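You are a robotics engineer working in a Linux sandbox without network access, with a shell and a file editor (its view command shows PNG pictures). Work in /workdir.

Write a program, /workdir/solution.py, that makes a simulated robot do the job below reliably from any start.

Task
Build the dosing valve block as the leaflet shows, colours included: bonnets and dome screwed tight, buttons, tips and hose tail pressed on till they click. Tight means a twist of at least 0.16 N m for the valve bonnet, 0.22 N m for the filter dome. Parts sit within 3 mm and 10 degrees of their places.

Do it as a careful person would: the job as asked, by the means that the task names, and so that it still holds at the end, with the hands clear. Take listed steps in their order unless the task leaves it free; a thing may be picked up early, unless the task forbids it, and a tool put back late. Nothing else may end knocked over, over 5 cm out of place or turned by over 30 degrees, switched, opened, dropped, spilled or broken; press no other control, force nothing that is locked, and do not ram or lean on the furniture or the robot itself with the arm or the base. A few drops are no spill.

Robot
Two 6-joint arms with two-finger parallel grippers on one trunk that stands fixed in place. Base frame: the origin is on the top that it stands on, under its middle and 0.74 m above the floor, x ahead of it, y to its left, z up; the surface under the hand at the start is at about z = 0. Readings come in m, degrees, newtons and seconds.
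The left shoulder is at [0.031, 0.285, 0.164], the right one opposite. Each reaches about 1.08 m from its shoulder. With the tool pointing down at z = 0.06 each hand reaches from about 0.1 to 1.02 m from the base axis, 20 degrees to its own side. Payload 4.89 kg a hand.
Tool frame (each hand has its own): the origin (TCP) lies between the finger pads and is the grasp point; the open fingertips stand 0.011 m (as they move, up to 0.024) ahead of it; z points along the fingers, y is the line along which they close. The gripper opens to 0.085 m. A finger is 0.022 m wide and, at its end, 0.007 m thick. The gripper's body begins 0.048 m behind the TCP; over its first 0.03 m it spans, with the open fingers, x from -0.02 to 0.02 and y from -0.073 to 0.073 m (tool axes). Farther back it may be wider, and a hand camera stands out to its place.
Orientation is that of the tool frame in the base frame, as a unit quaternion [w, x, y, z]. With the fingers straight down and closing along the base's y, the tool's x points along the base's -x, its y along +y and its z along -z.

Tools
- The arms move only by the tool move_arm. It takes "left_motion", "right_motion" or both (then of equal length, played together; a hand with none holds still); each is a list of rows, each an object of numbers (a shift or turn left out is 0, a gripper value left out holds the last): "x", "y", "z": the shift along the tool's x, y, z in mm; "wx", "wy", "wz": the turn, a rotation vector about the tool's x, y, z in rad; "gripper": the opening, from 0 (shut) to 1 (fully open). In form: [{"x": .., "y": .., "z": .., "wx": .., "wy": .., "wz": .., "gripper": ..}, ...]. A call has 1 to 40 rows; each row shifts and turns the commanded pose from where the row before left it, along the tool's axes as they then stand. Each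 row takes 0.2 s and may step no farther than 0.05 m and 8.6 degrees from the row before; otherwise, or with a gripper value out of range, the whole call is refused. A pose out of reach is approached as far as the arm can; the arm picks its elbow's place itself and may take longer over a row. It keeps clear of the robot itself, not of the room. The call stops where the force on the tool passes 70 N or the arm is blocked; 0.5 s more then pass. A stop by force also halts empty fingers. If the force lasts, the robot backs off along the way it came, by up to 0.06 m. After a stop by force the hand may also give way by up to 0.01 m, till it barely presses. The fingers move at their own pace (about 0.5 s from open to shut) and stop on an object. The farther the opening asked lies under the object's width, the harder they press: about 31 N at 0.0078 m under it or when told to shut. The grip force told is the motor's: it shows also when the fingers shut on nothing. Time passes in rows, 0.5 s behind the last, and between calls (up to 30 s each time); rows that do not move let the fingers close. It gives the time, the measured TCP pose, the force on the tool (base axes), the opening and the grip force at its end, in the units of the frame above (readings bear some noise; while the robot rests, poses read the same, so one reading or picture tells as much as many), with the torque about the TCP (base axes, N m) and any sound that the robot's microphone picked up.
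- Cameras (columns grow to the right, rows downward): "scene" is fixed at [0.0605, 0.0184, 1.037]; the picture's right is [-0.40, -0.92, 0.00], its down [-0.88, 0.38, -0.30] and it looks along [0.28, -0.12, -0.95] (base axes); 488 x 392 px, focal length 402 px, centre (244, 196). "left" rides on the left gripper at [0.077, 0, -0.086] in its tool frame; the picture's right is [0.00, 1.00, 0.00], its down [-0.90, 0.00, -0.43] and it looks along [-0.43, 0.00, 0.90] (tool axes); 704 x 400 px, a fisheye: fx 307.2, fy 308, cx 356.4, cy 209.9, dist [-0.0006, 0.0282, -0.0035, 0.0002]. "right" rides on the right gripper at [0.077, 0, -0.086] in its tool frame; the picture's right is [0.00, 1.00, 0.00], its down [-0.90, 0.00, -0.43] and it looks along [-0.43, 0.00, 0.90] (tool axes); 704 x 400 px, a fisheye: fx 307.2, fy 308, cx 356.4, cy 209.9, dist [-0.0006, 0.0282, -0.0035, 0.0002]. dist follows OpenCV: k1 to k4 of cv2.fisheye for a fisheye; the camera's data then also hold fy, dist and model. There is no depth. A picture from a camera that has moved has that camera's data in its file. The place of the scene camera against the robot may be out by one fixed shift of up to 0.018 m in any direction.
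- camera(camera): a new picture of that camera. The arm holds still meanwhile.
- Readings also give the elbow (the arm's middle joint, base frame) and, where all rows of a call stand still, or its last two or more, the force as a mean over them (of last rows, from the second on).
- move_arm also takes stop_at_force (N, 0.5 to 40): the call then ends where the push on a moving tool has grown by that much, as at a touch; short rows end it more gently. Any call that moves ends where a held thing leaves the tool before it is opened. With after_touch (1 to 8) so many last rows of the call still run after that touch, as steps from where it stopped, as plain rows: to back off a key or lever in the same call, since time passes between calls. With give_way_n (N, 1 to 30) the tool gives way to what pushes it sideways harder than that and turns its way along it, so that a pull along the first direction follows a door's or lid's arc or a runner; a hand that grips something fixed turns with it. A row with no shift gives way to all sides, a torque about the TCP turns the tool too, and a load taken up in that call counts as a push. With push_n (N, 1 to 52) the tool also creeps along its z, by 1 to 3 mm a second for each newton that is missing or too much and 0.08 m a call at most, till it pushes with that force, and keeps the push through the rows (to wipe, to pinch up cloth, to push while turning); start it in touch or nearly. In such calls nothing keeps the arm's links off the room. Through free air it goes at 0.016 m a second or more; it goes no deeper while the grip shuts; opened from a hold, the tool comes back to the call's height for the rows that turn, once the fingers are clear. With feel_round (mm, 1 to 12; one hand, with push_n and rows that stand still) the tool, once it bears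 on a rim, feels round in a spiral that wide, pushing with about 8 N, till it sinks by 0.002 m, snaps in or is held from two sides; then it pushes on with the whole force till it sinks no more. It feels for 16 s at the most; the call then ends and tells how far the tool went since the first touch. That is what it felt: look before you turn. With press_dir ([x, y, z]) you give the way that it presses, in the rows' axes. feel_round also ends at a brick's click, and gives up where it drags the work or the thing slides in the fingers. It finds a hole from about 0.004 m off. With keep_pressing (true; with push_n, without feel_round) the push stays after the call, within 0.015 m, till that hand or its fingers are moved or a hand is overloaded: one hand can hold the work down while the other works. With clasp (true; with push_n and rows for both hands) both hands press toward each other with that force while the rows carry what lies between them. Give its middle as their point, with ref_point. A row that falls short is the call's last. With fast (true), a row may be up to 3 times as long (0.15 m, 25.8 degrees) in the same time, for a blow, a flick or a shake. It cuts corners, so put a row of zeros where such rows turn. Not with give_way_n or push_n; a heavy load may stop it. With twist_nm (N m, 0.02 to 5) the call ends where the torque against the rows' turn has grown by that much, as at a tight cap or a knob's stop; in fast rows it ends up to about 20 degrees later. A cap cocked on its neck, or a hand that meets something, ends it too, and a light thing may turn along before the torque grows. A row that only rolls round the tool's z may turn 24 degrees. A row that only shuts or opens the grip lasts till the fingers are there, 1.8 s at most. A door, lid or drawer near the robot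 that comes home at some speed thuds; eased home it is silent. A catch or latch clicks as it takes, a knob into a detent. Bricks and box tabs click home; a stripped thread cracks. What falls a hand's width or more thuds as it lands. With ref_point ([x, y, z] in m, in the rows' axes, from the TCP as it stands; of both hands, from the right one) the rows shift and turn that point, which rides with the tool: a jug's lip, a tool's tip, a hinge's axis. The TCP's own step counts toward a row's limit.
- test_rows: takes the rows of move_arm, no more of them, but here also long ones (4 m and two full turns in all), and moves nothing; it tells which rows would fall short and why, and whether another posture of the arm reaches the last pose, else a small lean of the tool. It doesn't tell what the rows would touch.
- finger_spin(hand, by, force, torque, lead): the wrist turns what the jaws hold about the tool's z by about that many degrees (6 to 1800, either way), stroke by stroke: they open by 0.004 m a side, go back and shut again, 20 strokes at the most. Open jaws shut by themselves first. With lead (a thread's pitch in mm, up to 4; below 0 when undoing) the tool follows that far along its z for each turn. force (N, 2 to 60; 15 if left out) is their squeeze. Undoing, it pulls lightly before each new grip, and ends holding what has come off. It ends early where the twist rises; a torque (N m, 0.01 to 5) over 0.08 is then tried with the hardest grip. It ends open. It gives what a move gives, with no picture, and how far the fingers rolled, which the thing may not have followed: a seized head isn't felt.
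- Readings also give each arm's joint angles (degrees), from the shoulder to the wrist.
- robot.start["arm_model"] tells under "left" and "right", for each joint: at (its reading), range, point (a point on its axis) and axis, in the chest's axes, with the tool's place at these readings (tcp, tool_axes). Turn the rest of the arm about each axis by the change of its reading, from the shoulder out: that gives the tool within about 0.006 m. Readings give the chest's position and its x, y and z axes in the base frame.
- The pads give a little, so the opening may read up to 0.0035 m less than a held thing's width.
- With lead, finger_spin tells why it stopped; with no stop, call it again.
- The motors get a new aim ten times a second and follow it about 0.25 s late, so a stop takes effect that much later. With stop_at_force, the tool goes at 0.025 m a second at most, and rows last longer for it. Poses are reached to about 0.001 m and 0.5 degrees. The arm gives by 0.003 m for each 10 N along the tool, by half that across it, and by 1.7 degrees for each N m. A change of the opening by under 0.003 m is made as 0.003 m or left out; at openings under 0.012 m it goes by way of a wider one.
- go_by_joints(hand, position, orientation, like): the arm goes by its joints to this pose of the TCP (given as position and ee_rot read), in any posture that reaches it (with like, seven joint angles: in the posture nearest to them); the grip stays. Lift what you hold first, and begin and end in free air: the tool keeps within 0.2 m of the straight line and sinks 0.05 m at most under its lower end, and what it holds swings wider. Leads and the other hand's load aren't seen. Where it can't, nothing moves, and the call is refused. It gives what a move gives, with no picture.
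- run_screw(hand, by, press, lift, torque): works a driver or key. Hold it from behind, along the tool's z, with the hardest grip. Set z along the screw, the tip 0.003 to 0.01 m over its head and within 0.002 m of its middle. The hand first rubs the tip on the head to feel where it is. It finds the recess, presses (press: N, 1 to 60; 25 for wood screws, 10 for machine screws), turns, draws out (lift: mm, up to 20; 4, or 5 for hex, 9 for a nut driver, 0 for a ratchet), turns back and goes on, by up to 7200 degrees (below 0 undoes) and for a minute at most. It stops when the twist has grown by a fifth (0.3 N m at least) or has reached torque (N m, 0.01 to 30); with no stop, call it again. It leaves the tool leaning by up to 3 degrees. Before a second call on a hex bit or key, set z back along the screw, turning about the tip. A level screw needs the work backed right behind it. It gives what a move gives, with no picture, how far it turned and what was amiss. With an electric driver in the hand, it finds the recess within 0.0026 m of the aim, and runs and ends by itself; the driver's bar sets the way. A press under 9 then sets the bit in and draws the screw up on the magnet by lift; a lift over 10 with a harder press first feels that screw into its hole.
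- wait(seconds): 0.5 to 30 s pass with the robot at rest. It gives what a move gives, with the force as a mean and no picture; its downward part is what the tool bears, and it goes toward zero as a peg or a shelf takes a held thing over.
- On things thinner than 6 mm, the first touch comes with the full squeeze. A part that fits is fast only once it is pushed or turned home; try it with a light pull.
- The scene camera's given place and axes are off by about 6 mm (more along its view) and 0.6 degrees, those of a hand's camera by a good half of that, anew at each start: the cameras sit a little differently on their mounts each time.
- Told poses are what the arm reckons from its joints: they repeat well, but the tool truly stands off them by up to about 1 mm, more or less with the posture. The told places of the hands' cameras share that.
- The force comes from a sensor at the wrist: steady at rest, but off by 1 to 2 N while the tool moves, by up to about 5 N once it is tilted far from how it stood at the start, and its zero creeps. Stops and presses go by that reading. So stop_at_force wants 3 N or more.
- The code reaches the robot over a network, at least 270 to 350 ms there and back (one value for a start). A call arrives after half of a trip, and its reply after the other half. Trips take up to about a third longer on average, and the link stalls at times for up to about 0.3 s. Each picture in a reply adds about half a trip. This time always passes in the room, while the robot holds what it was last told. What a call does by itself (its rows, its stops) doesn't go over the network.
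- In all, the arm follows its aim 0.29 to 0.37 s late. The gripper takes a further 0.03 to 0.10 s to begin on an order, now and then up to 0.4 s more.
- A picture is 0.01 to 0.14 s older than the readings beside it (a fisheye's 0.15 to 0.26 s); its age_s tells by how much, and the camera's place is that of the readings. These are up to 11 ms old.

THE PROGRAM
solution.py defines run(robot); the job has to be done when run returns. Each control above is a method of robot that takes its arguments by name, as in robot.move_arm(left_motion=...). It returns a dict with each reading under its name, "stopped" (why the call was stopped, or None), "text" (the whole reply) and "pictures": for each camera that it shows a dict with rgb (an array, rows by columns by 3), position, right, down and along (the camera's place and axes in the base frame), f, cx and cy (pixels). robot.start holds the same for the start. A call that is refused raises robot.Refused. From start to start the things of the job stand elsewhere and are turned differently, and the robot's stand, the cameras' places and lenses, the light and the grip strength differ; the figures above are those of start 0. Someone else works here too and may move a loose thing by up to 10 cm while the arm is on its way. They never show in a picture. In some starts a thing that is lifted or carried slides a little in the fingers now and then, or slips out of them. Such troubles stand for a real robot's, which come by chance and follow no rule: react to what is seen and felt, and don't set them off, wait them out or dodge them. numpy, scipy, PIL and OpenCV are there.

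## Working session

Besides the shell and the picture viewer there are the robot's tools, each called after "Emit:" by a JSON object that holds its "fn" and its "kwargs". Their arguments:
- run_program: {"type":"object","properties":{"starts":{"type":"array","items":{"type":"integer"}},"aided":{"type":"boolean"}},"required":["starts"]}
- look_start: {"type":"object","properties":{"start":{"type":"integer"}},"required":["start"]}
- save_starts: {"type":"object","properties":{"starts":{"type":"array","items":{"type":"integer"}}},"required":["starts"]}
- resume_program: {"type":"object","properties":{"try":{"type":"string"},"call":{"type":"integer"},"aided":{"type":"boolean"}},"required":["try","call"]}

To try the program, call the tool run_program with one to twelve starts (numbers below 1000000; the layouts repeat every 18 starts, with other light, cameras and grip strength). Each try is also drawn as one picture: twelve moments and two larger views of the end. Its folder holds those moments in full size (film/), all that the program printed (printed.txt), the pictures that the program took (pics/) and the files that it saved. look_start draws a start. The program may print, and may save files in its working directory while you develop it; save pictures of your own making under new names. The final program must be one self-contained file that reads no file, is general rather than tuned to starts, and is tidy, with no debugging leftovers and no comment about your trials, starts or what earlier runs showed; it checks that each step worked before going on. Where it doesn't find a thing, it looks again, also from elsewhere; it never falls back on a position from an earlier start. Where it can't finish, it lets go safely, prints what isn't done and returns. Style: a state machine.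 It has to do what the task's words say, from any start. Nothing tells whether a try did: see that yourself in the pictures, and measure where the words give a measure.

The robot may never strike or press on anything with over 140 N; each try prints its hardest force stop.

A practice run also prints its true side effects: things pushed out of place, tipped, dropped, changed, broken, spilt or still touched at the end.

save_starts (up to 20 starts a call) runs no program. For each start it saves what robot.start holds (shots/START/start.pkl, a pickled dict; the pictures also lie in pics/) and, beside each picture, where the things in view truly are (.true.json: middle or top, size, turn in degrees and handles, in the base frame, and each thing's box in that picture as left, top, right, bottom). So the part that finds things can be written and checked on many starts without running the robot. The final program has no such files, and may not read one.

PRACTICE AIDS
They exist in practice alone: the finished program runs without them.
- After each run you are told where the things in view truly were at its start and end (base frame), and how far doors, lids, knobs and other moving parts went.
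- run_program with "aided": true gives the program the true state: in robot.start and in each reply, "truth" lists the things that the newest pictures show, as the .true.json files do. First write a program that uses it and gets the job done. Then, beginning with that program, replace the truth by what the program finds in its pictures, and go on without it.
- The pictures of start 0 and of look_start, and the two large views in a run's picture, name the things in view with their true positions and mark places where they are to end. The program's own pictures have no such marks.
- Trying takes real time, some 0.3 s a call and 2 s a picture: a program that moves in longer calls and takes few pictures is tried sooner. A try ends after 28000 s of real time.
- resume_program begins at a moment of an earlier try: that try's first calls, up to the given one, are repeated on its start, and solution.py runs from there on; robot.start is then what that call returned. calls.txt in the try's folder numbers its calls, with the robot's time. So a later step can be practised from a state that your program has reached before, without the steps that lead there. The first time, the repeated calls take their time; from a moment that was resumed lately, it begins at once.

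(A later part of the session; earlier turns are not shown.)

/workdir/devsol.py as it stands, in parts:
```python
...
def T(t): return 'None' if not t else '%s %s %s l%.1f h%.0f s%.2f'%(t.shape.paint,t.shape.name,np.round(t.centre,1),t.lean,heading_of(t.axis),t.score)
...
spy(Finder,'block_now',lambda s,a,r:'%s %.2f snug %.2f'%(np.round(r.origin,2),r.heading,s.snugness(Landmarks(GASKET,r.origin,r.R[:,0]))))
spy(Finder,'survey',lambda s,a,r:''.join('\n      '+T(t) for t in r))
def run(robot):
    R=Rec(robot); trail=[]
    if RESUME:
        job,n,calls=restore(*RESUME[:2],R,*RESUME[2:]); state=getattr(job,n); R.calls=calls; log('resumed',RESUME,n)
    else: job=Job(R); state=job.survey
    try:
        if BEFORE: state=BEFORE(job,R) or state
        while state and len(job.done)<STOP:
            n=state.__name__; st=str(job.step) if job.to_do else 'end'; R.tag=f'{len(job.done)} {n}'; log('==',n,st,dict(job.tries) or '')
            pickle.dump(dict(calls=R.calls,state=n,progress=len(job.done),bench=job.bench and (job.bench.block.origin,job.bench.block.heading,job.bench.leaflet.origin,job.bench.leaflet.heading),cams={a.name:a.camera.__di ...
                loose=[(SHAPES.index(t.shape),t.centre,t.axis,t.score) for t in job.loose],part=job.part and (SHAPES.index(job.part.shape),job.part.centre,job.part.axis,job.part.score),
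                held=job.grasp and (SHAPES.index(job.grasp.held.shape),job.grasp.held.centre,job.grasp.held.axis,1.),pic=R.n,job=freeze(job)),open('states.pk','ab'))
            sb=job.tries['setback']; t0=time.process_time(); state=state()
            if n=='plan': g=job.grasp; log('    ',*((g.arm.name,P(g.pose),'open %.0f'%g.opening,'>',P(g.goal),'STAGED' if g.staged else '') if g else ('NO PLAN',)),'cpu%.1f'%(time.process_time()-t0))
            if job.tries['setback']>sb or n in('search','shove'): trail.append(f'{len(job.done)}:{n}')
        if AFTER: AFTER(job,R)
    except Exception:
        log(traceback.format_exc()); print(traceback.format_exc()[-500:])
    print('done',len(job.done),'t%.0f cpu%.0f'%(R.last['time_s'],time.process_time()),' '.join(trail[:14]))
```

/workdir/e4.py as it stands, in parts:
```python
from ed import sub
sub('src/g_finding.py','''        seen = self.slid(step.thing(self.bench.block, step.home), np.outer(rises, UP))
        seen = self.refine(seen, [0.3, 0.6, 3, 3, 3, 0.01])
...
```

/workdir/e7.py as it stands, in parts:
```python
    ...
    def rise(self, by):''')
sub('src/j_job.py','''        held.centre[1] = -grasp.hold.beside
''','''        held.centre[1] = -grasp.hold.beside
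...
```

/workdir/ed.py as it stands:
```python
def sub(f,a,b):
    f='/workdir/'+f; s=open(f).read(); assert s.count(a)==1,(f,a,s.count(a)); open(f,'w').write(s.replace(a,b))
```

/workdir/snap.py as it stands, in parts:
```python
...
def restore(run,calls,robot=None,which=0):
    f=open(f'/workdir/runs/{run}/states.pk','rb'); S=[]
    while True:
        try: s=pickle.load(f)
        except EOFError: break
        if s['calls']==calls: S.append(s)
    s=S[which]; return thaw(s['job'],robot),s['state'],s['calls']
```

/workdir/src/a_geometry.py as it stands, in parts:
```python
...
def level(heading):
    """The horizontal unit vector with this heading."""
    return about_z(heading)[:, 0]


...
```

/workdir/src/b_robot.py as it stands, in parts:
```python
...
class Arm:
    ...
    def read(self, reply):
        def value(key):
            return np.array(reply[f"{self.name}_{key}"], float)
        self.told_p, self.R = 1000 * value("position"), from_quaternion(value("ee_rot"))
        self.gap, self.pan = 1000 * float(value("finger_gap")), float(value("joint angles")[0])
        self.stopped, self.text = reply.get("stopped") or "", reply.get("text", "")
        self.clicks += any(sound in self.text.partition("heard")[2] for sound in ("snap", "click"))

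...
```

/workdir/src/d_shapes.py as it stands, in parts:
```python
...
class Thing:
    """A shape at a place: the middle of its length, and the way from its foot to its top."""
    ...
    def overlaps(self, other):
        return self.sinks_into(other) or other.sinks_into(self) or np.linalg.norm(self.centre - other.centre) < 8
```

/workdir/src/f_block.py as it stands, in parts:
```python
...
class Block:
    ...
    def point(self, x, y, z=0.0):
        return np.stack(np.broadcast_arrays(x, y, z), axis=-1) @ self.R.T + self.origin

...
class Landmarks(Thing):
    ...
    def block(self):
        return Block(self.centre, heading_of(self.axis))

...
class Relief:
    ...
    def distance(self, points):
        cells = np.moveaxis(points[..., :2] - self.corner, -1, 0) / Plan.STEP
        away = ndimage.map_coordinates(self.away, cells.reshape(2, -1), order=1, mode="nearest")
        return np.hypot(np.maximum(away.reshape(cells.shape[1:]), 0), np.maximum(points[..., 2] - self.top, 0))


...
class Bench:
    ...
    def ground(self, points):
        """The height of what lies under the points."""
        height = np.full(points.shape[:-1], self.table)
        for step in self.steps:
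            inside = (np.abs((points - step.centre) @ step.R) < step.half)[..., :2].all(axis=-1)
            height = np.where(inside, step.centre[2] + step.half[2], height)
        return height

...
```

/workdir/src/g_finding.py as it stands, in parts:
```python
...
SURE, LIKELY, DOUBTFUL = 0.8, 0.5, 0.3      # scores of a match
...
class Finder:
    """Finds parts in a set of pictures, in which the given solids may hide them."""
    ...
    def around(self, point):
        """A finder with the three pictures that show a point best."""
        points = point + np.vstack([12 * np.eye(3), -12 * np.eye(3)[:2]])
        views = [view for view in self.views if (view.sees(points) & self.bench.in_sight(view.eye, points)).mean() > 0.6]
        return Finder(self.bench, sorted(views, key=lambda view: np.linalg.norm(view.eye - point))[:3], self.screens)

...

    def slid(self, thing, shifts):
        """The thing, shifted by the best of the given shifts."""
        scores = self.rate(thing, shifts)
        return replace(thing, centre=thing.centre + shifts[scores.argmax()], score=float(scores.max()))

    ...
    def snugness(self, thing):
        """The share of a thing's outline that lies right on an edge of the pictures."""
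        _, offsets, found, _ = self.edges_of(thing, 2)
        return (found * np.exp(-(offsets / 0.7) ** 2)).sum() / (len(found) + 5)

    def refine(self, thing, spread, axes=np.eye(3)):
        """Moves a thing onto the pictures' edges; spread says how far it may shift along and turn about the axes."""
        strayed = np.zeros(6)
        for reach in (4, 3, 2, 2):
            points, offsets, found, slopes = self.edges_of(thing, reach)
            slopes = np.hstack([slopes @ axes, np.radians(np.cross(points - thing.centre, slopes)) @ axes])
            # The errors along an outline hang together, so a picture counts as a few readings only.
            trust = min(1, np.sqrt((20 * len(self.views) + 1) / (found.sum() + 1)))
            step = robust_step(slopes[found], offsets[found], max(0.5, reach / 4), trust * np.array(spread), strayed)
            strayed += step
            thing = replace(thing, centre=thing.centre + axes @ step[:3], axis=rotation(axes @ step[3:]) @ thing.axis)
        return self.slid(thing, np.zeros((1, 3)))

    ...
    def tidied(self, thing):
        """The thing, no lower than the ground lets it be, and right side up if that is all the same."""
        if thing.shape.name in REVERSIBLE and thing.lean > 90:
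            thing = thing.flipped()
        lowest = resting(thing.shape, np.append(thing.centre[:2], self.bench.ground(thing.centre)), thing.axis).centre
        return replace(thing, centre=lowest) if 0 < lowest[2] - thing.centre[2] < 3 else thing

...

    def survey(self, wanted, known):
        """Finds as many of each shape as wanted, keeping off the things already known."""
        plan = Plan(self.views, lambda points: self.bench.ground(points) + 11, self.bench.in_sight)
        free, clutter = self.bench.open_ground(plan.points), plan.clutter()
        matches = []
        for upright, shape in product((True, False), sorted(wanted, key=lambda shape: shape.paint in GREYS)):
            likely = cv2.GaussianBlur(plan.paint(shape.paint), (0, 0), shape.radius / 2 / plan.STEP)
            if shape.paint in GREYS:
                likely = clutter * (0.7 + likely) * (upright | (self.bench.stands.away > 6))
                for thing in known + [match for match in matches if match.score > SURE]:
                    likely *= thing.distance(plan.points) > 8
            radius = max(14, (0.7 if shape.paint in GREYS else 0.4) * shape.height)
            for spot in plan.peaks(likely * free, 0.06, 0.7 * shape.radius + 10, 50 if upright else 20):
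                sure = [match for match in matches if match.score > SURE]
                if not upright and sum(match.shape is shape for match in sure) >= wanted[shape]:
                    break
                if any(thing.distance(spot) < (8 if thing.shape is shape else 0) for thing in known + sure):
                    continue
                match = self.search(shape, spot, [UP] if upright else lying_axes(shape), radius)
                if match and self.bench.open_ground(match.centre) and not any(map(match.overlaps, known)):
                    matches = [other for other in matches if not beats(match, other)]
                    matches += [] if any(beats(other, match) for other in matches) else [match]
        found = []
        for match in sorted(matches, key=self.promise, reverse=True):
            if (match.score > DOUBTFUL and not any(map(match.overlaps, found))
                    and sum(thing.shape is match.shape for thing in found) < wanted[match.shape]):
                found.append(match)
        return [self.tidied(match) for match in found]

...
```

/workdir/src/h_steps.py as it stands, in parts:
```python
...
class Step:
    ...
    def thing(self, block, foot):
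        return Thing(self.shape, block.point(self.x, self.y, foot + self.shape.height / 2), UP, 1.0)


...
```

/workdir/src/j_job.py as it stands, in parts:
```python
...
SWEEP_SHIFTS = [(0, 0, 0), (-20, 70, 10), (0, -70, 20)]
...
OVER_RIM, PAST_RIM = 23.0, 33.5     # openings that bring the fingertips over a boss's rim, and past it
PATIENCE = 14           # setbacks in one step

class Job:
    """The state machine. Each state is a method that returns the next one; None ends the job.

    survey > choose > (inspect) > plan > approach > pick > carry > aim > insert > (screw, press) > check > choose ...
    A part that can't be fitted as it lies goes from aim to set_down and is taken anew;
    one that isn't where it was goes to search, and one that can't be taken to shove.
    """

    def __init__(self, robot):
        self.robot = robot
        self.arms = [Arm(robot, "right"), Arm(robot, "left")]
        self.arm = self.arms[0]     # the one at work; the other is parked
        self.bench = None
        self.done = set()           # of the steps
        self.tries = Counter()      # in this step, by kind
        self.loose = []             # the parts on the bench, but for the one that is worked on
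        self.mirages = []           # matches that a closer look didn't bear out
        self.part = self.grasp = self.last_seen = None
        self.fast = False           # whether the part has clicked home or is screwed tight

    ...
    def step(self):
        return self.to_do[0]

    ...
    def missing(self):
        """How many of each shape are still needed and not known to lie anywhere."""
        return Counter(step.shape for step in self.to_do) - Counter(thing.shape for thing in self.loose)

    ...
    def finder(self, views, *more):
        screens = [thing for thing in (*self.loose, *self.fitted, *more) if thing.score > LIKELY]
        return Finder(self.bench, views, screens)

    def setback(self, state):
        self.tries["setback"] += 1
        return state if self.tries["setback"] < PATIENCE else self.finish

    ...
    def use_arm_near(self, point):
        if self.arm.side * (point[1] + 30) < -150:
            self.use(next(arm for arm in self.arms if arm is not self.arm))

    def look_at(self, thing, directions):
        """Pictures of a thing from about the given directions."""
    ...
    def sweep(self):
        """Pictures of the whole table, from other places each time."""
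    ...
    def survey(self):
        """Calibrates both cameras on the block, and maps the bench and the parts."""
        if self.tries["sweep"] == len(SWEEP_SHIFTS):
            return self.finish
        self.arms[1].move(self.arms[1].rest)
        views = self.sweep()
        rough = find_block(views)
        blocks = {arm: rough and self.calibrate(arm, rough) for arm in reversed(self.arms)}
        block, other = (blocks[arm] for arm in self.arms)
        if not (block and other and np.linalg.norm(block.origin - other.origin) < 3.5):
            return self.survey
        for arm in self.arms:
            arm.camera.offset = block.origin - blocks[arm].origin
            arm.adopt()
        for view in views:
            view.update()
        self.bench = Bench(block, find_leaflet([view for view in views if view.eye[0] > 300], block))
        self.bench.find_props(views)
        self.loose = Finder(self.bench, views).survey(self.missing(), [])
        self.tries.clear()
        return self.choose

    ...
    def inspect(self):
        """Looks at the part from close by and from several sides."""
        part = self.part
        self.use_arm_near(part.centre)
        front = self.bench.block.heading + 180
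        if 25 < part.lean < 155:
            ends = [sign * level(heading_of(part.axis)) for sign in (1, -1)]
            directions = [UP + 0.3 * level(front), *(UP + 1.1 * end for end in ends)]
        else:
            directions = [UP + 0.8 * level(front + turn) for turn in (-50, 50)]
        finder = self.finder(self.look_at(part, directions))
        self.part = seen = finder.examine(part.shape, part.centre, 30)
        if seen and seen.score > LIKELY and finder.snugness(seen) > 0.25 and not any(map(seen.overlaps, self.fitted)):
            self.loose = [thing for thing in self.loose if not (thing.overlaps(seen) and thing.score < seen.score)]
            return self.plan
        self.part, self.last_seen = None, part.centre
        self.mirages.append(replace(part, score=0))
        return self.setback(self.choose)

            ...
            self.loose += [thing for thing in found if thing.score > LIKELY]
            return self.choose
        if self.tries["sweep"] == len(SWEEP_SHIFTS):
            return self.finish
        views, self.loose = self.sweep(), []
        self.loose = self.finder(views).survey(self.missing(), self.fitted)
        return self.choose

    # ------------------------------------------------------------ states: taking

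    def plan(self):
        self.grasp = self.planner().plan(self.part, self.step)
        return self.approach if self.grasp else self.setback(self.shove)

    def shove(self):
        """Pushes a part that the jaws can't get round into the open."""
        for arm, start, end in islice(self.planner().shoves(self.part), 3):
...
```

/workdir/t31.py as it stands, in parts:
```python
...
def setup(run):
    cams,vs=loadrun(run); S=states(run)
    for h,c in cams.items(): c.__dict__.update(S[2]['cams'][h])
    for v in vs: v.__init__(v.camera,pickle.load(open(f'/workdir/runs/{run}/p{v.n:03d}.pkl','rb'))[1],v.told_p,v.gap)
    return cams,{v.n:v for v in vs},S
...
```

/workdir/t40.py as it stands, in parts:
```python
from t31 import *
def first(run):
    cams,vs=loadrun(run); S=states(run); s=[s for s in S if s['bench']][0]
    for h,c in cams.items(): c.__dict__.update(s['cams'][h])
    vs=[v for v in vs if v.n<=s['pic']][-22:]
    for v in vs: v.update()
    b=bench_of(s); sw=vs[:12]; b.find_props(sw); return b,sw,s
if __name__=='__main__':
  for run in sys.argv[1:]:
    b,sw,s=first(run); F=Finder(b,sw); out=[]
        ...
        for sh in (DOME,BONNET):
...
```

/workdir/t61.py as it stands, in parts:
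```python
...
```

```bash
cd /workdir && export OMP_NUM_THREADS=1 OPENBLAS_NUM_THREADS=1 && python - <<'EOF'
from ed import sub
sub('src/g_finding.py','''        found = []
        for match in sorted(matches, key=self.promise, reverse=True):
''','''        sure = [match for match in matches if match.score > SURE]
        behind = Finder(self.bench, self.views, [*self.screens, *sure])
        matches = sure + [behind.around(match.centre).slid(match) for match in matches if match.score <= SURE]
        found = []
        for match in sorted(matches, key=self.promise, reverse=True):
''')
sub('src/g_finding.py','''    def slid(self, thing, shifts):''','''    def slid(self, thing, shifts=np.zeros((1, 3))):''')
sub('src/g_finding.py','''        return self.slid(thing, np.zeros((1, 3)))''','''        return self.slid(thing)''')
EOF
cat > t62.py <<'EOF'
from t61 import *
pr=Finder.promise
def promise(s,m):
    if m.shape.name in('spring','bonnet') and m.score>.25: LOG.append(m)
    return pr(s,m)
Finder.promise=promise
sl=Finder.slid
def slid(s,t,*a):
    r=sl(s,t,*a); r.was=t.score; return r
Finder.slid=slid
def show(tag,b,sw,wanted,known):
    global LOG; LOG=[]
    F=Finder(b,sw,known); found=F.survey(wanted,known)
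    print(tag,' | '.join('%s%s %s l%.0f %.2f(%.2f) sn%.2f'%('*' if any(np.linalg.norm(f.centre-m.centre)<3 and f.shape is m.shape for f in found) else '',m.shape.name,m.centre.round().astype(int),m.lean,m.score,m.was,F.around(m.centre).snugness(m)) for m in sorted(LOG,key=lambda m:(m.shape.name,-m.score))),flush=True)
if __name__=='__main__':
  for run in sys.argv[1:]:
    b,sw,s=first(run); show(run+' first by%d'%(b.bystanders.distance(b.block.point(-45,445,0)[None])[0]<=0),b,sw,Counter(st.shape for st in STEPS),[])
    cams,V,S=setup(run)
    for s,n in zip(S,S[1:]):
        if s['state']=='search' and n['pic']-s['pic']>8:
            k=s['progress']; show('   sweep %d'%k,b,[V[i] for i in range(s['pic']+1,n['pic']+1)],Counter(st.shape for st in STEPS[k:]),[t.thing(b.block,t.home) for t in STEPS[:k]])
EOF
(python t62.py 015_start40 012_start4 009_start3 > o1.txt & python t62.py 015_start41 012_start5 015_start45 > o2.txt; wait); cat o1.txt o2.txt
```

```text
015_start40 first by1 *bonnet [ 365 -295   35] l0 1.29(1.29) sn0.62 | *bonnet [553 309  20] l90 0.62(0.62) sn0.42 | bonnet [372 132  33] l90 0.45(0.45) sn0.36 | bonnet [369 -97  63] l87 0.42(0.53) sn0.33 | *spring [437 221  18] l6 0.68(0.49) sn0.27 | *spring [ 465 -274   18] l0 0.61(0.61) sn0.52 | spring [462 270  19] l180 0.59(0.59) sn0.44 | spring [ 354 -117   21] l86 0.36(0.39) sn0.42
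   sweep 10 *bonnet [553 309  19] l91 0.63(0.63) sn0.56 | bonnet [371 132  32] l93 0.46(0.46) sn0.34 | bonnet [ 368 -100   68] l6 0.31(0.41) sn0.17 | bonnet [252 -62  30] l86 0.30(0.30) sn0.19 | bonnet [477 141  28] l94 0.26(0.26) sn0.24
   sweep 10 *bonnet [552 309  20] l88 0.70(0.70) sn0.48 | bonnet [ 371 -106   62] l92 0.40(0.50) sn0.24 | bonnet [365 131  33] l86 0.38(0.38) sn0.43 | bonnet [ 469 -367   30] l91 0.28(0.28) sn0.17 | bonnet [370 -11  68] l0 0.28(0.30) sn0.14
012_start4 first by1 *bonnet [ 365 -295   34] l0 1.24(1.23) sn0.65 | *bonnet [554 309  19] l91 0.63(0.63) sn0.57 | bonnet [373 131  31] l95 0.46(0.46) sn0.45 | bonnet [ 239 -412   20] l93 0.43(0.43) sn0.30 | bonnet [ 221 -124   27] l90 0.36(0.36) sn0.26 | bonnet [ 280 -403   25] l3 0.35(0.35) sn0.18 | bonnet [255 -41  35] l0 0.33(0.31) sn0.23 | bonnet [642 178  26] l0 0.26(0.26) sn0.21 | bonnet [ 129 -170   20] l85 0.26(0.27) sn0.21 | spring [422 359  18] l0 1.02(0.38) sn0.54 | spring [446 343  21] l0 0.94(0.25) sn0.41 | *spring [463 270  18] l0 0.84(0.76) sn0.48 | *spring [ 465 -274   18] l0 0.55(0.55) sn0.47 | spring [ 392 -208   19] l0 0.51(0.40) sn0.36
009_start3 first by1 *bonnet [ 365 -395   35] l0 1.23(1.23) sn0.62 | *bonnet [398 165  28] l90 1.07(0.82) sn0.60 | bonnet [368  15  64] l85 0.41(0.41) sn0.25 | *spring [420 252  18] l6 1.39(0.38) sn0.32 | *spring [434 271  21] l0 0.92(0.29) sn0.38 | spring [388 120  19] l0 0.91(0.85) sn0.32 | spring [428 109  18] l0 0.78(0.79) sn0.44 | spring [253 -27  18] l7 0.57(0.57) sn0.39 | spring [ 465 -374   18] l0 0.36(0.36) sn0.52 | spring [ 355 -239   19] l94 0.32(0.32) sn0.38
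015_start41 first by1 *bonnet [ 365 -395   35] l0 1.22(1.22) sn0.64 | *bonnet [553 173  20] l89 0.52(0.75) sn0.51 | bonnet [369  14  63] l85 0.37(0.37) sn0.26 | bonnet [ 481 -114   29] l87 0.30(0.46) sn0.23 | bonnet [ 475 -196   29] l92 0.25(0.31) sn0.29 | spring [423 249  19] l0 1.17(0.31) sn0.36 | *spring [ 465 -374   20] l0 0.63(0.63) sn0.49 | spring [ 391 -298   19] l11 0.53(0.76) sn0.43 | spring [254 -27  19] l7 0.52(0.52) sn0.43 | *spring [498  84  20] l0 0.45(0.45) sn0.47 | spring [385 115  16] l0 0.43(0.43) sn0.52 | spring [431 218  16] l88 0.40(0.70) sn0.25 | spring [ 355 -234   20] l94 0.34(0.34) sn0.39 | spring [354  38  24] l0 0.29(0.14) sn0.34
   sweep 7 *bonnet [ 365 -395   35] l0 1.24(1.24) sn0.66 | *bonnet [553 174  19] l91 0.51(0.74) sn0.45 | bonnet [370  14  64] l85 0.36(0.36) sn0.26 | bonnet [ 376 -207   64] l91 0.34(0.45) sn0.42 | bonnet [ 252 -172   29] l93 0.27(0.27) sn0.24 | bonnet [ 481 -103   28] l88 0.26(0.32) sn0.20 | *spring [422 251  20] l0 1.15(0.31) sn0.29 | spring [497  84  20] l0 0.43(0.43) sn0.48 | spring [385 115  16] l0 0.41(0.41) sn0.58 | spring [ 355 -234   20] l82 0.36(0.36) sn0.44 | spring [254 -27  19] l0 0.32(0.32) sn0.35 | spring [430 214  19] l8 0.28(0.49) sn0.26
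   sweep 7 *bonnet [ 365 -395   35] l0 1.31(1.31) sn0.63 | *bonnet [554 174  19] l89 0.63(0.63) sn0.45 | bonnet [589 207  20] l90 0.44(0.44) sn0.21 | bonnet [374  20  64] l89 0.43(0.47) sn0.34 | bonnet [ 178 -127   21] l85 0.38(0.38) sn0.23 | bonnet [476 -92  29] l92 0.34(0.30) sn0.27 | bonnet [ 365 -123   68] l4 0.34(0.38) sn0.25 | bonnet [461 217  30] l89 0.29(0.35) sn0.25 | *spring [424 263  20] l0 1.27(0.26) sn0.33 | spring [436 240  19] l3 0.94(0.57) sn0.40 | spring [385 116  17] l3 0.50(0.50) sn0.47 | spring [497  82  20] l0 0.43(0.43) sn0.58 | spring [ 393 -301   21] l6 0.36(0.72) sn0.37
012_start5 first by1 *bonnet [ 365 -395   34] l0 1.23(1.23) sn0.70 | *bonnet [552 173  19] l90 0.49(0.72) sn0.56 | bonnet [369  14  62] l85 0.36(0.36) sn0.28 | bonnet [ 167 -187   20] l91 0.26(0.37) sn0.20 | spring [421 250  19] l0 1.06(0.27) sn0.33 | *spring [ 465 -375   19] l180 1.00(0.77) sn0.50 | spring [254 -28  19] l8 0.63(0.63) sn0.43 | spring [499  83  16] l85 0.56(0.56) sn0.46 | spring [429 212  19] l5 0.55(0.76) sn0.37 | *spring [384 115  16] l0 0.53(0.53) sn0.52 | spring [ 358 -238   18] l86 0.49(0.49) sn0.51 | spring [358  45  17] l92 0.44(0.44) sn0.52
015_start45 first by1 *bonnet [ 365 -395   35] l0 1.20(1.20) sn0.72 | *bonnet [407 156  29] l90 1.12(0.70) sn0.61 | bonnet [553 162  20] l92 0.29(0.29) sn0.24 | bonnet [ 178 -236   20] l94 0.25(0.25) sn0.21 | *spring [424  93  18] l0 1.09(1.13) sn0.52 | spring [422 251  19] l0 1.05(0.32) sn0.32 | *spring [ 464 -374   20] l0 0.62(0.62) sn0.50 | spring [385 115  16] l0 0.52(0.52) sn0.53 | spring [359  43  22] l92 0.45(0.45) sn0.43 | spring [542 171  10] l9 0.41(0.41) sn0.45 | spring [  47 -516    8] l96 0.40(0.40) sn0.39 | spring [ 356 -219   21] l180 0.31(0.45) sn0.30 | spring [410 130  19] l4 0.25(0.41) sn0.51
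```

```bash
cd /workdir && export OMP_NUM_THREADS=1 OPENBLAS_NUM_THREADS=1 && python - <<'EOF'
from ed import sub
s=open('src/g_finding.py').read()
a=s.index("        sure = [match for match in matches if match.score > SURE]\n        behind")
s=s[:a]+'''        return self.ranked(matches, wanted, mirages)

    def ranked(self, matches, wanted, mirages):
        """As many of the best matches as wanted, and the runners-up of those that aren't sure."""
        def promise(match):
            rare = self.bench.ground(match.centre) > self.bench.table + MAT_HEIGHT + 1      # on the block
            refuted = any(mirage.shape is match.shape and mirage.overlaps(match) for mirage in mirages)
            snug = min(1, self.around(match.centre).snugness(match) / 0.45)
            return match.score * snug * (1 - match.lean / 500) * 0.6 ** (int(rare) + refuted)

        found, spares = [], []
        for match in sorted(matches, key=promise, reverse=True):
            rivals = [thing.score for thing in found if thing.shape is match.shape]
            if match.score > DOUBTFUL and not any(map(match.overlaps, found)):
                if len(rivals) < wanted[match.shape]:
                    found.append(self.tidied(match))
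                elif min(rivals) < SURE:
                    spares.append(self.tidied(match))
        return found, spares
'''
open('src/g_finding.py','w').write(s)
sub('src/g_finding.py','''    def survey(self, wanted, known):
        """Finds as many of each shape as wanted, keeping off the things already known."""''','''    def survey(self, wanted, known, mirages=()):
        """Looks for the wanted shapes all over the pictures, keeping off the things already known."""''')
sub('src/j_job.py','''        self.mirages = []           # matches that a closer look didn't bear out
''','''        self.hunches = []           # weak matches, to be looked at if a part is missing
        self.mirages = []           # matches that a closer look didn't bear out
''')
sub('src/j_job.py','''        self.loose = Finder(self.bench, views).survey(self.missing(), [])
''','''        self.loose, self.hunches = Finder(self.bench, views).survey(self.missing(), [])
''')
s=open('src/j_job.py').read()
a=s.index("        self.part, self.last_seen = None, part.centre\n"); b=s.index("    # ------------------------------------------------------------ states: taking")
s=s[:a]+'''        self.part, self.last_seen = None, part.centre if part.score > LIKELY else None
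        self.mirages.append(part)
        return self.setback(self.choose)

    def search(self):
        """Looks for the missing parts: around where one was last, then at the hunches, and then all over."""
        self.part, known = None, self.loose + self.fitted
        if self.last_seen is not None:
            area = Thing(AREA, np.append(self.last_seen[:2], self.bench.ground(self.last_seen) + 10), UP)
            self.last_seen = None
            self.use_arm_near(area.centre)
            views = self.look_at(area, [UP + 0.5 * level(heading) for heading in (100, 180, -100)])
            found, spares = self.finder(views).survey(self.missing(), known, self.mirages)
            self.tries["search"] += 1
            self.loose += [thing for thing in found if thing.score > (SURE if self.tries["search"] > 2 else LIKELY)]
            self.hunches = found + spares + self.hunches
            return self.choose
        for hunch in self.hunches if self.tries["hunch"] < 3 * (1 + self.tries["sweep"]) else ():
            if hunch.shape is self.step.shape and not any(map(hunch.overlaps, known + self.mirages)):
                self.tries["hunch"] += 1
                self.part = hunch
                return self.inspect
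        if self.tries["sweep"] == len(SWEEP_SHIFTS):
            return self.finish
        views, self.loose = self.sweep(), []
        self.loose, self.hunches = self.finder(views).survey(self.missing(), self.fitted, self.mirages)
        return self.choose

'''+s[b:]
s=s.replace("PATIENCE = 14 ","PATIENCE = 20 ")
open('src/j_job.py','w').write(s)
sub('devsol.py',"''.join('\\n      '+T(t) for t in r))","''.join('\\n      '+T(t) for t in r[0])+''.join('\\n      spare '+T(t) for t in r[1]))")
sub('devsol.py',"job,n,calls=restore(*RESUME[:2],R,*RESUME[2:]);","job,n,calls=restore(*RESUME[:2],R,*RESUME[2:]); job.__dict__.setdefault('hunches',[]);")
EOF
grep -n "class Thing" -A48 src/d_shapes.py
cat > t62.py <<'EOF'
from t61 import *
def show(tag,b,sw,wanted,known):
    F=Finder(b,sw,known); found,sp=F.survey(wanted,known); d=lambda m:'%s %s l%.0f %.2f'%(m.shape.name,m.centre.round().astype(int),m.lean,m.score)
    print(tag,'missing',sum(wanted.values())-len(found),' | '.join(d(m) for m in found if m.shape.name in('spring','bonnet') or m.score<.6),' SPARES ',' | '.join(d(m) for m in sp),flush=True)
if __name__=='__main__':
  for run in sys.argv[1:]:
    b,sw,s=first(run); show(run+' first by%d'%(b.bystanders.distance(b.block.point(-45,445,0)[None])[0]<=0),b,sw,Counter(st.shape for st in STEPS),[])
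    cams,V,S=setup(run)
    for s,n in zip(S,S[1:]):
        if s['state']=='search' and n['pic']-s['pic']>8 and '015' in run:
            k=s['progress']; show('   sweep %d'%k,b,[V[i] for i in range(s['pic']+1,n['pic']+1)],Counter(st.shape for st in STEPS[k:]),[t.thing(b.block,t.home) for t in STEPS[:k]])
EOF
(python t62.py 015_start40 012_start4 009_start3 015_start47 015_start44 015_start43 > o1.txt & python t62.py 015_start41 012_start5 015_start45 015_start38 012_start16 > o2.txt; wait); cat o1.txt o2.txt
```

```text
89:class Thing:
90-    """A shape at a place: the middle of its length, and the way from its foot to its top."""
91-    shape: Shape
92-    centre: np.ndarray
93-    axis: np.ndarray
94-    score: float = 0.0
95-
96-    def at(self, height):
97-        """The point on the axis at this height over the foot."""
98-        return self.centre + (height - self.shape.height / 2) * self.axis
99-
100-    def seen_from(self, eye):
101-        foot = self.at(0)
102-        up = (eye - foot) @ self.axis
103-        out = eye - foot - up * self.axis + 1e-6
104-        axes = np.array([unit(out), np.cross(self.axis, unit(out)), self.axis])
105-        edges, tangents, faces, paints = self.shape.look(np.linalg.norm(out), up)
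106-        return foot + edges @ axes, tangents @ axes, foot + faces @ axes, paints
107-
108-    @property
109-    def lean(self):
110-        return angle_between(self.axis, UP)
111-
112-    def distance(self, points):
113-        d = points - self.at(0)
114-        along = (d @ self.axis)[..., None]
115-        out = np.sqrt(np.maximum((d * d).sum(axis=-1, keepdims=True) - along ** 2, 0))
116-        radius, low, high = self.shape.sections.T
117-        outside = np.maximum(out - radius, self.shape.bore - out if self.shape.bore else -np.inf)
118-        return corner_distance(outside, np.maximum(low - along, along - high)).min(axis=-1)
119-
120-    def balls(self):
121-        heights = np.linspace(0.15, 0.85, 4) * self.shape.height
122-        return np.array([[*self.at(height), np.hypot(self.shape.radius, heights[0])] for height in heights])
123-
124-    def held_at(self, pose):
125-        """This thing in the frame of a tool."""
126-        return replace(self, centre=(self.centre - pose.p) @ pose.R, axis=self.axis @ pose.R)
127-
128-    def carried_by(self, pose):
129-        """This thing of a tool's frame in the base frame."""
130-        return replace(self, centre=pose.R @ self.centre + pose.p, axis=pose.R @ self.axis)
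131-
132-    def flipped(self):
133-        return replace(self, axis=-self.axis)
134-
135-    def sinks_into(self, other):
136-        core = self.balls()[:, :3]
137-        return (other.distance(core) + self.distance(core)).min() < -2 or other.distance(core).min() < 0
015_start40 first by1 missing 0 bonnet [ 365 -295   35] l0 1.29 | spring [ 465 -274   19] l0 0.61 | bonnet [553 309  20] l90 0.62 | spring [462 270  19] l0 0.59  SPARES  spring [437 221  20] l6 0.49 | bonnet [369 -97  64] l87 0.53 | spring [ 354 -117   21] l86 0.39 | bonnet [372 132  33] l90 0.45
   sweep 10 missing 0 bonnet [553 309  20] l91 0.63  SPARES  bonnet [371 132  34] l93 0.46 | bonnet [ 368 -100   71] l6 0.41
   sweep 10 missing 0 bonnet [552 309  20] l88 0.70  SPARES  bonnet [365 131  35] l86 0.38 | bonnet [ 371 -106   63] l92 0.50 | bonnet [ 465 -105   33] l92 0.34 | bonnet [370 -11  69] l0 0.30
012_start4 first by1 missing 0 bonnet [ 365 -295   35] l0 1.24 | spring [463 270  19] l0 0.84 | spring [ 465 -274   19] l0 0.55 | bonnet [554 309  20] l91 0.63  SPARES  spring [436 220  19] l6 0.69 | bonnet [ 239 -412   21] l93 0.43 | bonnet [373 131  31] l95 0.46 | bonnet [ 221 -124   29] l90 0.36 | spring [ 355 -135   21] l87 0.35 | bonnet [ 280 -403   27] l3 0.35 | bonnet [ 368 -101   69] l0 0.33
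009_start3 first by1 missing 0 bonnet [ 365 -395   35] l0 1.23 | bonnet [398 165  28] l90 1.07 | spring [428 109  19] l0 0.79 | spring [ 465 -374   19] l0 0.36  SPARES  spring [354  29  21] l83 0.36 | spring [ 355 -239   20] l86 0.32 | spring [368  22  54] l12 0.30
015_start47 first by1 missing 0 bonnet [ 366 -395   35] l0 1.24 | bonnet [381 146  28] l90 1.06 | spring [ 466 -375   19] l0 0.69 | spring [489 136  19] l0 0.84 | filter [ 173 -171   11] l94 0.46  SPARES  spring [384 115  19] l0 0.36 | spring [  51 -516    7] l86 0.31
015_start44 first by1 missing 0 bonnet [ 315 -295   35] l0 1.24 | spring [315 261  20] l0 1.21 | spring [ 415 -275   20] l6 0.92 | bonnet [455 244  28] l90 0.85 | dome [384 355  38] l1 0.57  SPARES  dome [ 321 -118   71] l0 0.40
015_start43 first by1 missing 0 bonnet [ 315 -395   35] l0 1.23 | spring [426 131  19] l0 1.05 | bonnet [498 149  19] l90 0.75 | spring [ 415 -376   19] l0 0.86 | tip [ 131 -120    7] l89 0.55  SPARES  bonnet [437 -67  29] l91 0.39 | bonnet [ 437 -141   29] l89 0.40 | bonnet [ 437 -229   29] l87 0.31 | bonnet [ 327 -207   63] l93 0.41 | bonnet [ 325 -113   71] l6 0.39 | bonnet [321  13  64] l86 0.36
015_start41 first by1 missing 0 bonnet [ 365 -395   35] l0 1.22 | spring [ 465 -374   20] l0 0.63 | bonnet [553 173  21] l89 0.75 | spring [498  84  20] l0 0.45  SPARES  spring [385 115  16] l0 0.43 | spring [431 218  17] l88 0.70 | bonnet [ 481 -114   30] l87 0.46 | bonnet [ 475 -196   30] l92 0.31 | spring [ 355 -234   21] l86 0.34 | bonnet [369  14  65] l85 0.37 | bonnet [ 369 -207   66] l84 0.34
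   sweep 7 missing 0 bonnet [ 365 -395   35] l0 1.24 | bonnet [553 174  21] l91 0.74 | spring [497  84  20] l0 0.43  SPARES  spring [385 115  16] l0 0.41 | spring [430 214  20] l8 0.49 | bonnet [ 376 -207   64] l91 0.45 | spring [355  45  21] l89 0.46 | spring [ 355 -234   22] l82 0.36 | bonnet [ 481 -103   30] l88 0.32 | bonnet [ 425 -317   31] l86 0.32 | bonnet [370  14  65] l85 0.36
   sweep 7 missing 0 bonnet [ 365 -395   35] l0 1.31 | bonnet [554 174  20] l89 0.63 | spring [385 116  20] l3 0.50  SPARES  spring [497  82  20] l0 0.43 | spring [429 188  18] l85 0.71 | bonnet [374  20  64] l89 0.47 | bonnet [589 207  20] l90 0.44 | bonnet [461 217  30] l89 0.35 | bonnet [476 -92  30] l92 0.30 | bonnet [ 365 -123   68] l4 0.38
012_start5 first by1 missing 0 bonnet [ 365 -395   35] l0 1.23 | spring [ 465 -375   19] l0 1.00 | bonnet [552 173  19] l90 0.72 | spring [384 115  19] l0 0.53  SPARES  spring [499  83  17] l85 0.56 | spring [ 358 -238   20] l86 0.49 | spring [358  45  20] l88 0.44 | spring [429 189  16] l86 0.38 | bonnet [ 167 -187   20] l91 0.37 | bonnet [369  14  64] l85 0.36
015_start45 first by1 missing 0 bonnet [ 365 -395   35] l0 1.20 | spring [424  93  19] l0 1.09 | bonnet [407 156  29] l90 1.12 | spring [ 464 -374   20] l0 0.62 | nozzle [547 179  12] l92 0.60  SPARES  spring [385 115  16] l0 0.52 | nozzle [ 195 -196   11] l77 0.42 | spring [  47 -516    8] l84 0.40 | nozzle [360  55  20] l79 0.35 | spring [359  43  22] l88 0.45 | nozzle [356  15  55] l89 0.32 | spring [ 356 -219   21] l0 0.45 | nozzle [ 356 -234   24] l90 0.31
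015_start38 first by1 missing 0 bonnet [ 366 -397   36] l0 1.22 | spring [ 466 -376   19] l0 0.99 | spring [538 140  10] l0 0.93 | bonnet [597 165  20] l90 0.77  SPARES  bonnet [370  13  65] l85 0.34 | bonnet [ 368 -209   62] l85 0.41
012_start16 first by1 missing 0 bonnet [ 365 -396   36] l0 1.17 | spring [489  54  20] l0 0.89 | bonnet [537 142  20] l90 0.86 | spring [ 465 -375   20] l0 0.65  SPARES  spring [382 117  20] l0 0.43 | spring [ 392 -319   20] l0 0.32
```

```bash
cd /workdir && export OMP_NUM_THREADS=1 OPENBLAS_NUM_THREADS=1 && python - <<'EOF'
from ed import sub
sub('src/j_job.py','''    survey > choose > (inspect) > plan > approach > pick > carry > aim > insert > (screw, press) > check > choose ...
    A part that can't be fitted as it lies goes from aim to set_down and is taken anew;
    one that isn't where it was goes to search, and one that can't be taken to shove.
''','''    After survey, each step of the leaflet goes through
        choose > (inspect) > plan > approach > pick > carry > aim > insert > (screw or press) > check
    and finish > report end the job. Where that doesn't run straight:
        a part that isn't where it was, or has left the jaws:  (lost >) search > choose
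        one that the jaws can't get round:                     plan > shove > inspect
        one that can't be fitted as it is held:                (put_aside > carry >) aim > set_down > inspect
        one that doesn't sit right:                            check > press, unhook, tamp or plan
''')
EOF
cat src/*.py > /tmp/all.py; awk 'length>120 {print FILENAME": "FNR": "length}' src/*.py; cp devsol.py solution.py; cat cfg.py; python -c "
import ast,sys
src=open('/tmp/all.py').read(); t=ast.parse(src)
import re
names=[n.name for n in ast.walk(t) if isinstance(n,(ast.FunctionDef,ast.ClassDef))]+[x.id for n in t.body if isinstance(n,ast.Assign) for x in ast.walk(n.targets[0]) if isinstance(x,ast.Name)]
print([n for n in set(names) if len(re.findall(r'\b'+n+r'\b',src))<2])
"
```

```text
src/e_parts.py: 45: 122
src/f_block.py: 265: 122
src/g_finding.py: 60: 121
src/g_finding.py: 74: 121
src/g_finding.py: 164: 122
src/i_planning.py: 185: 125
['SHAPES', '__str__']
```

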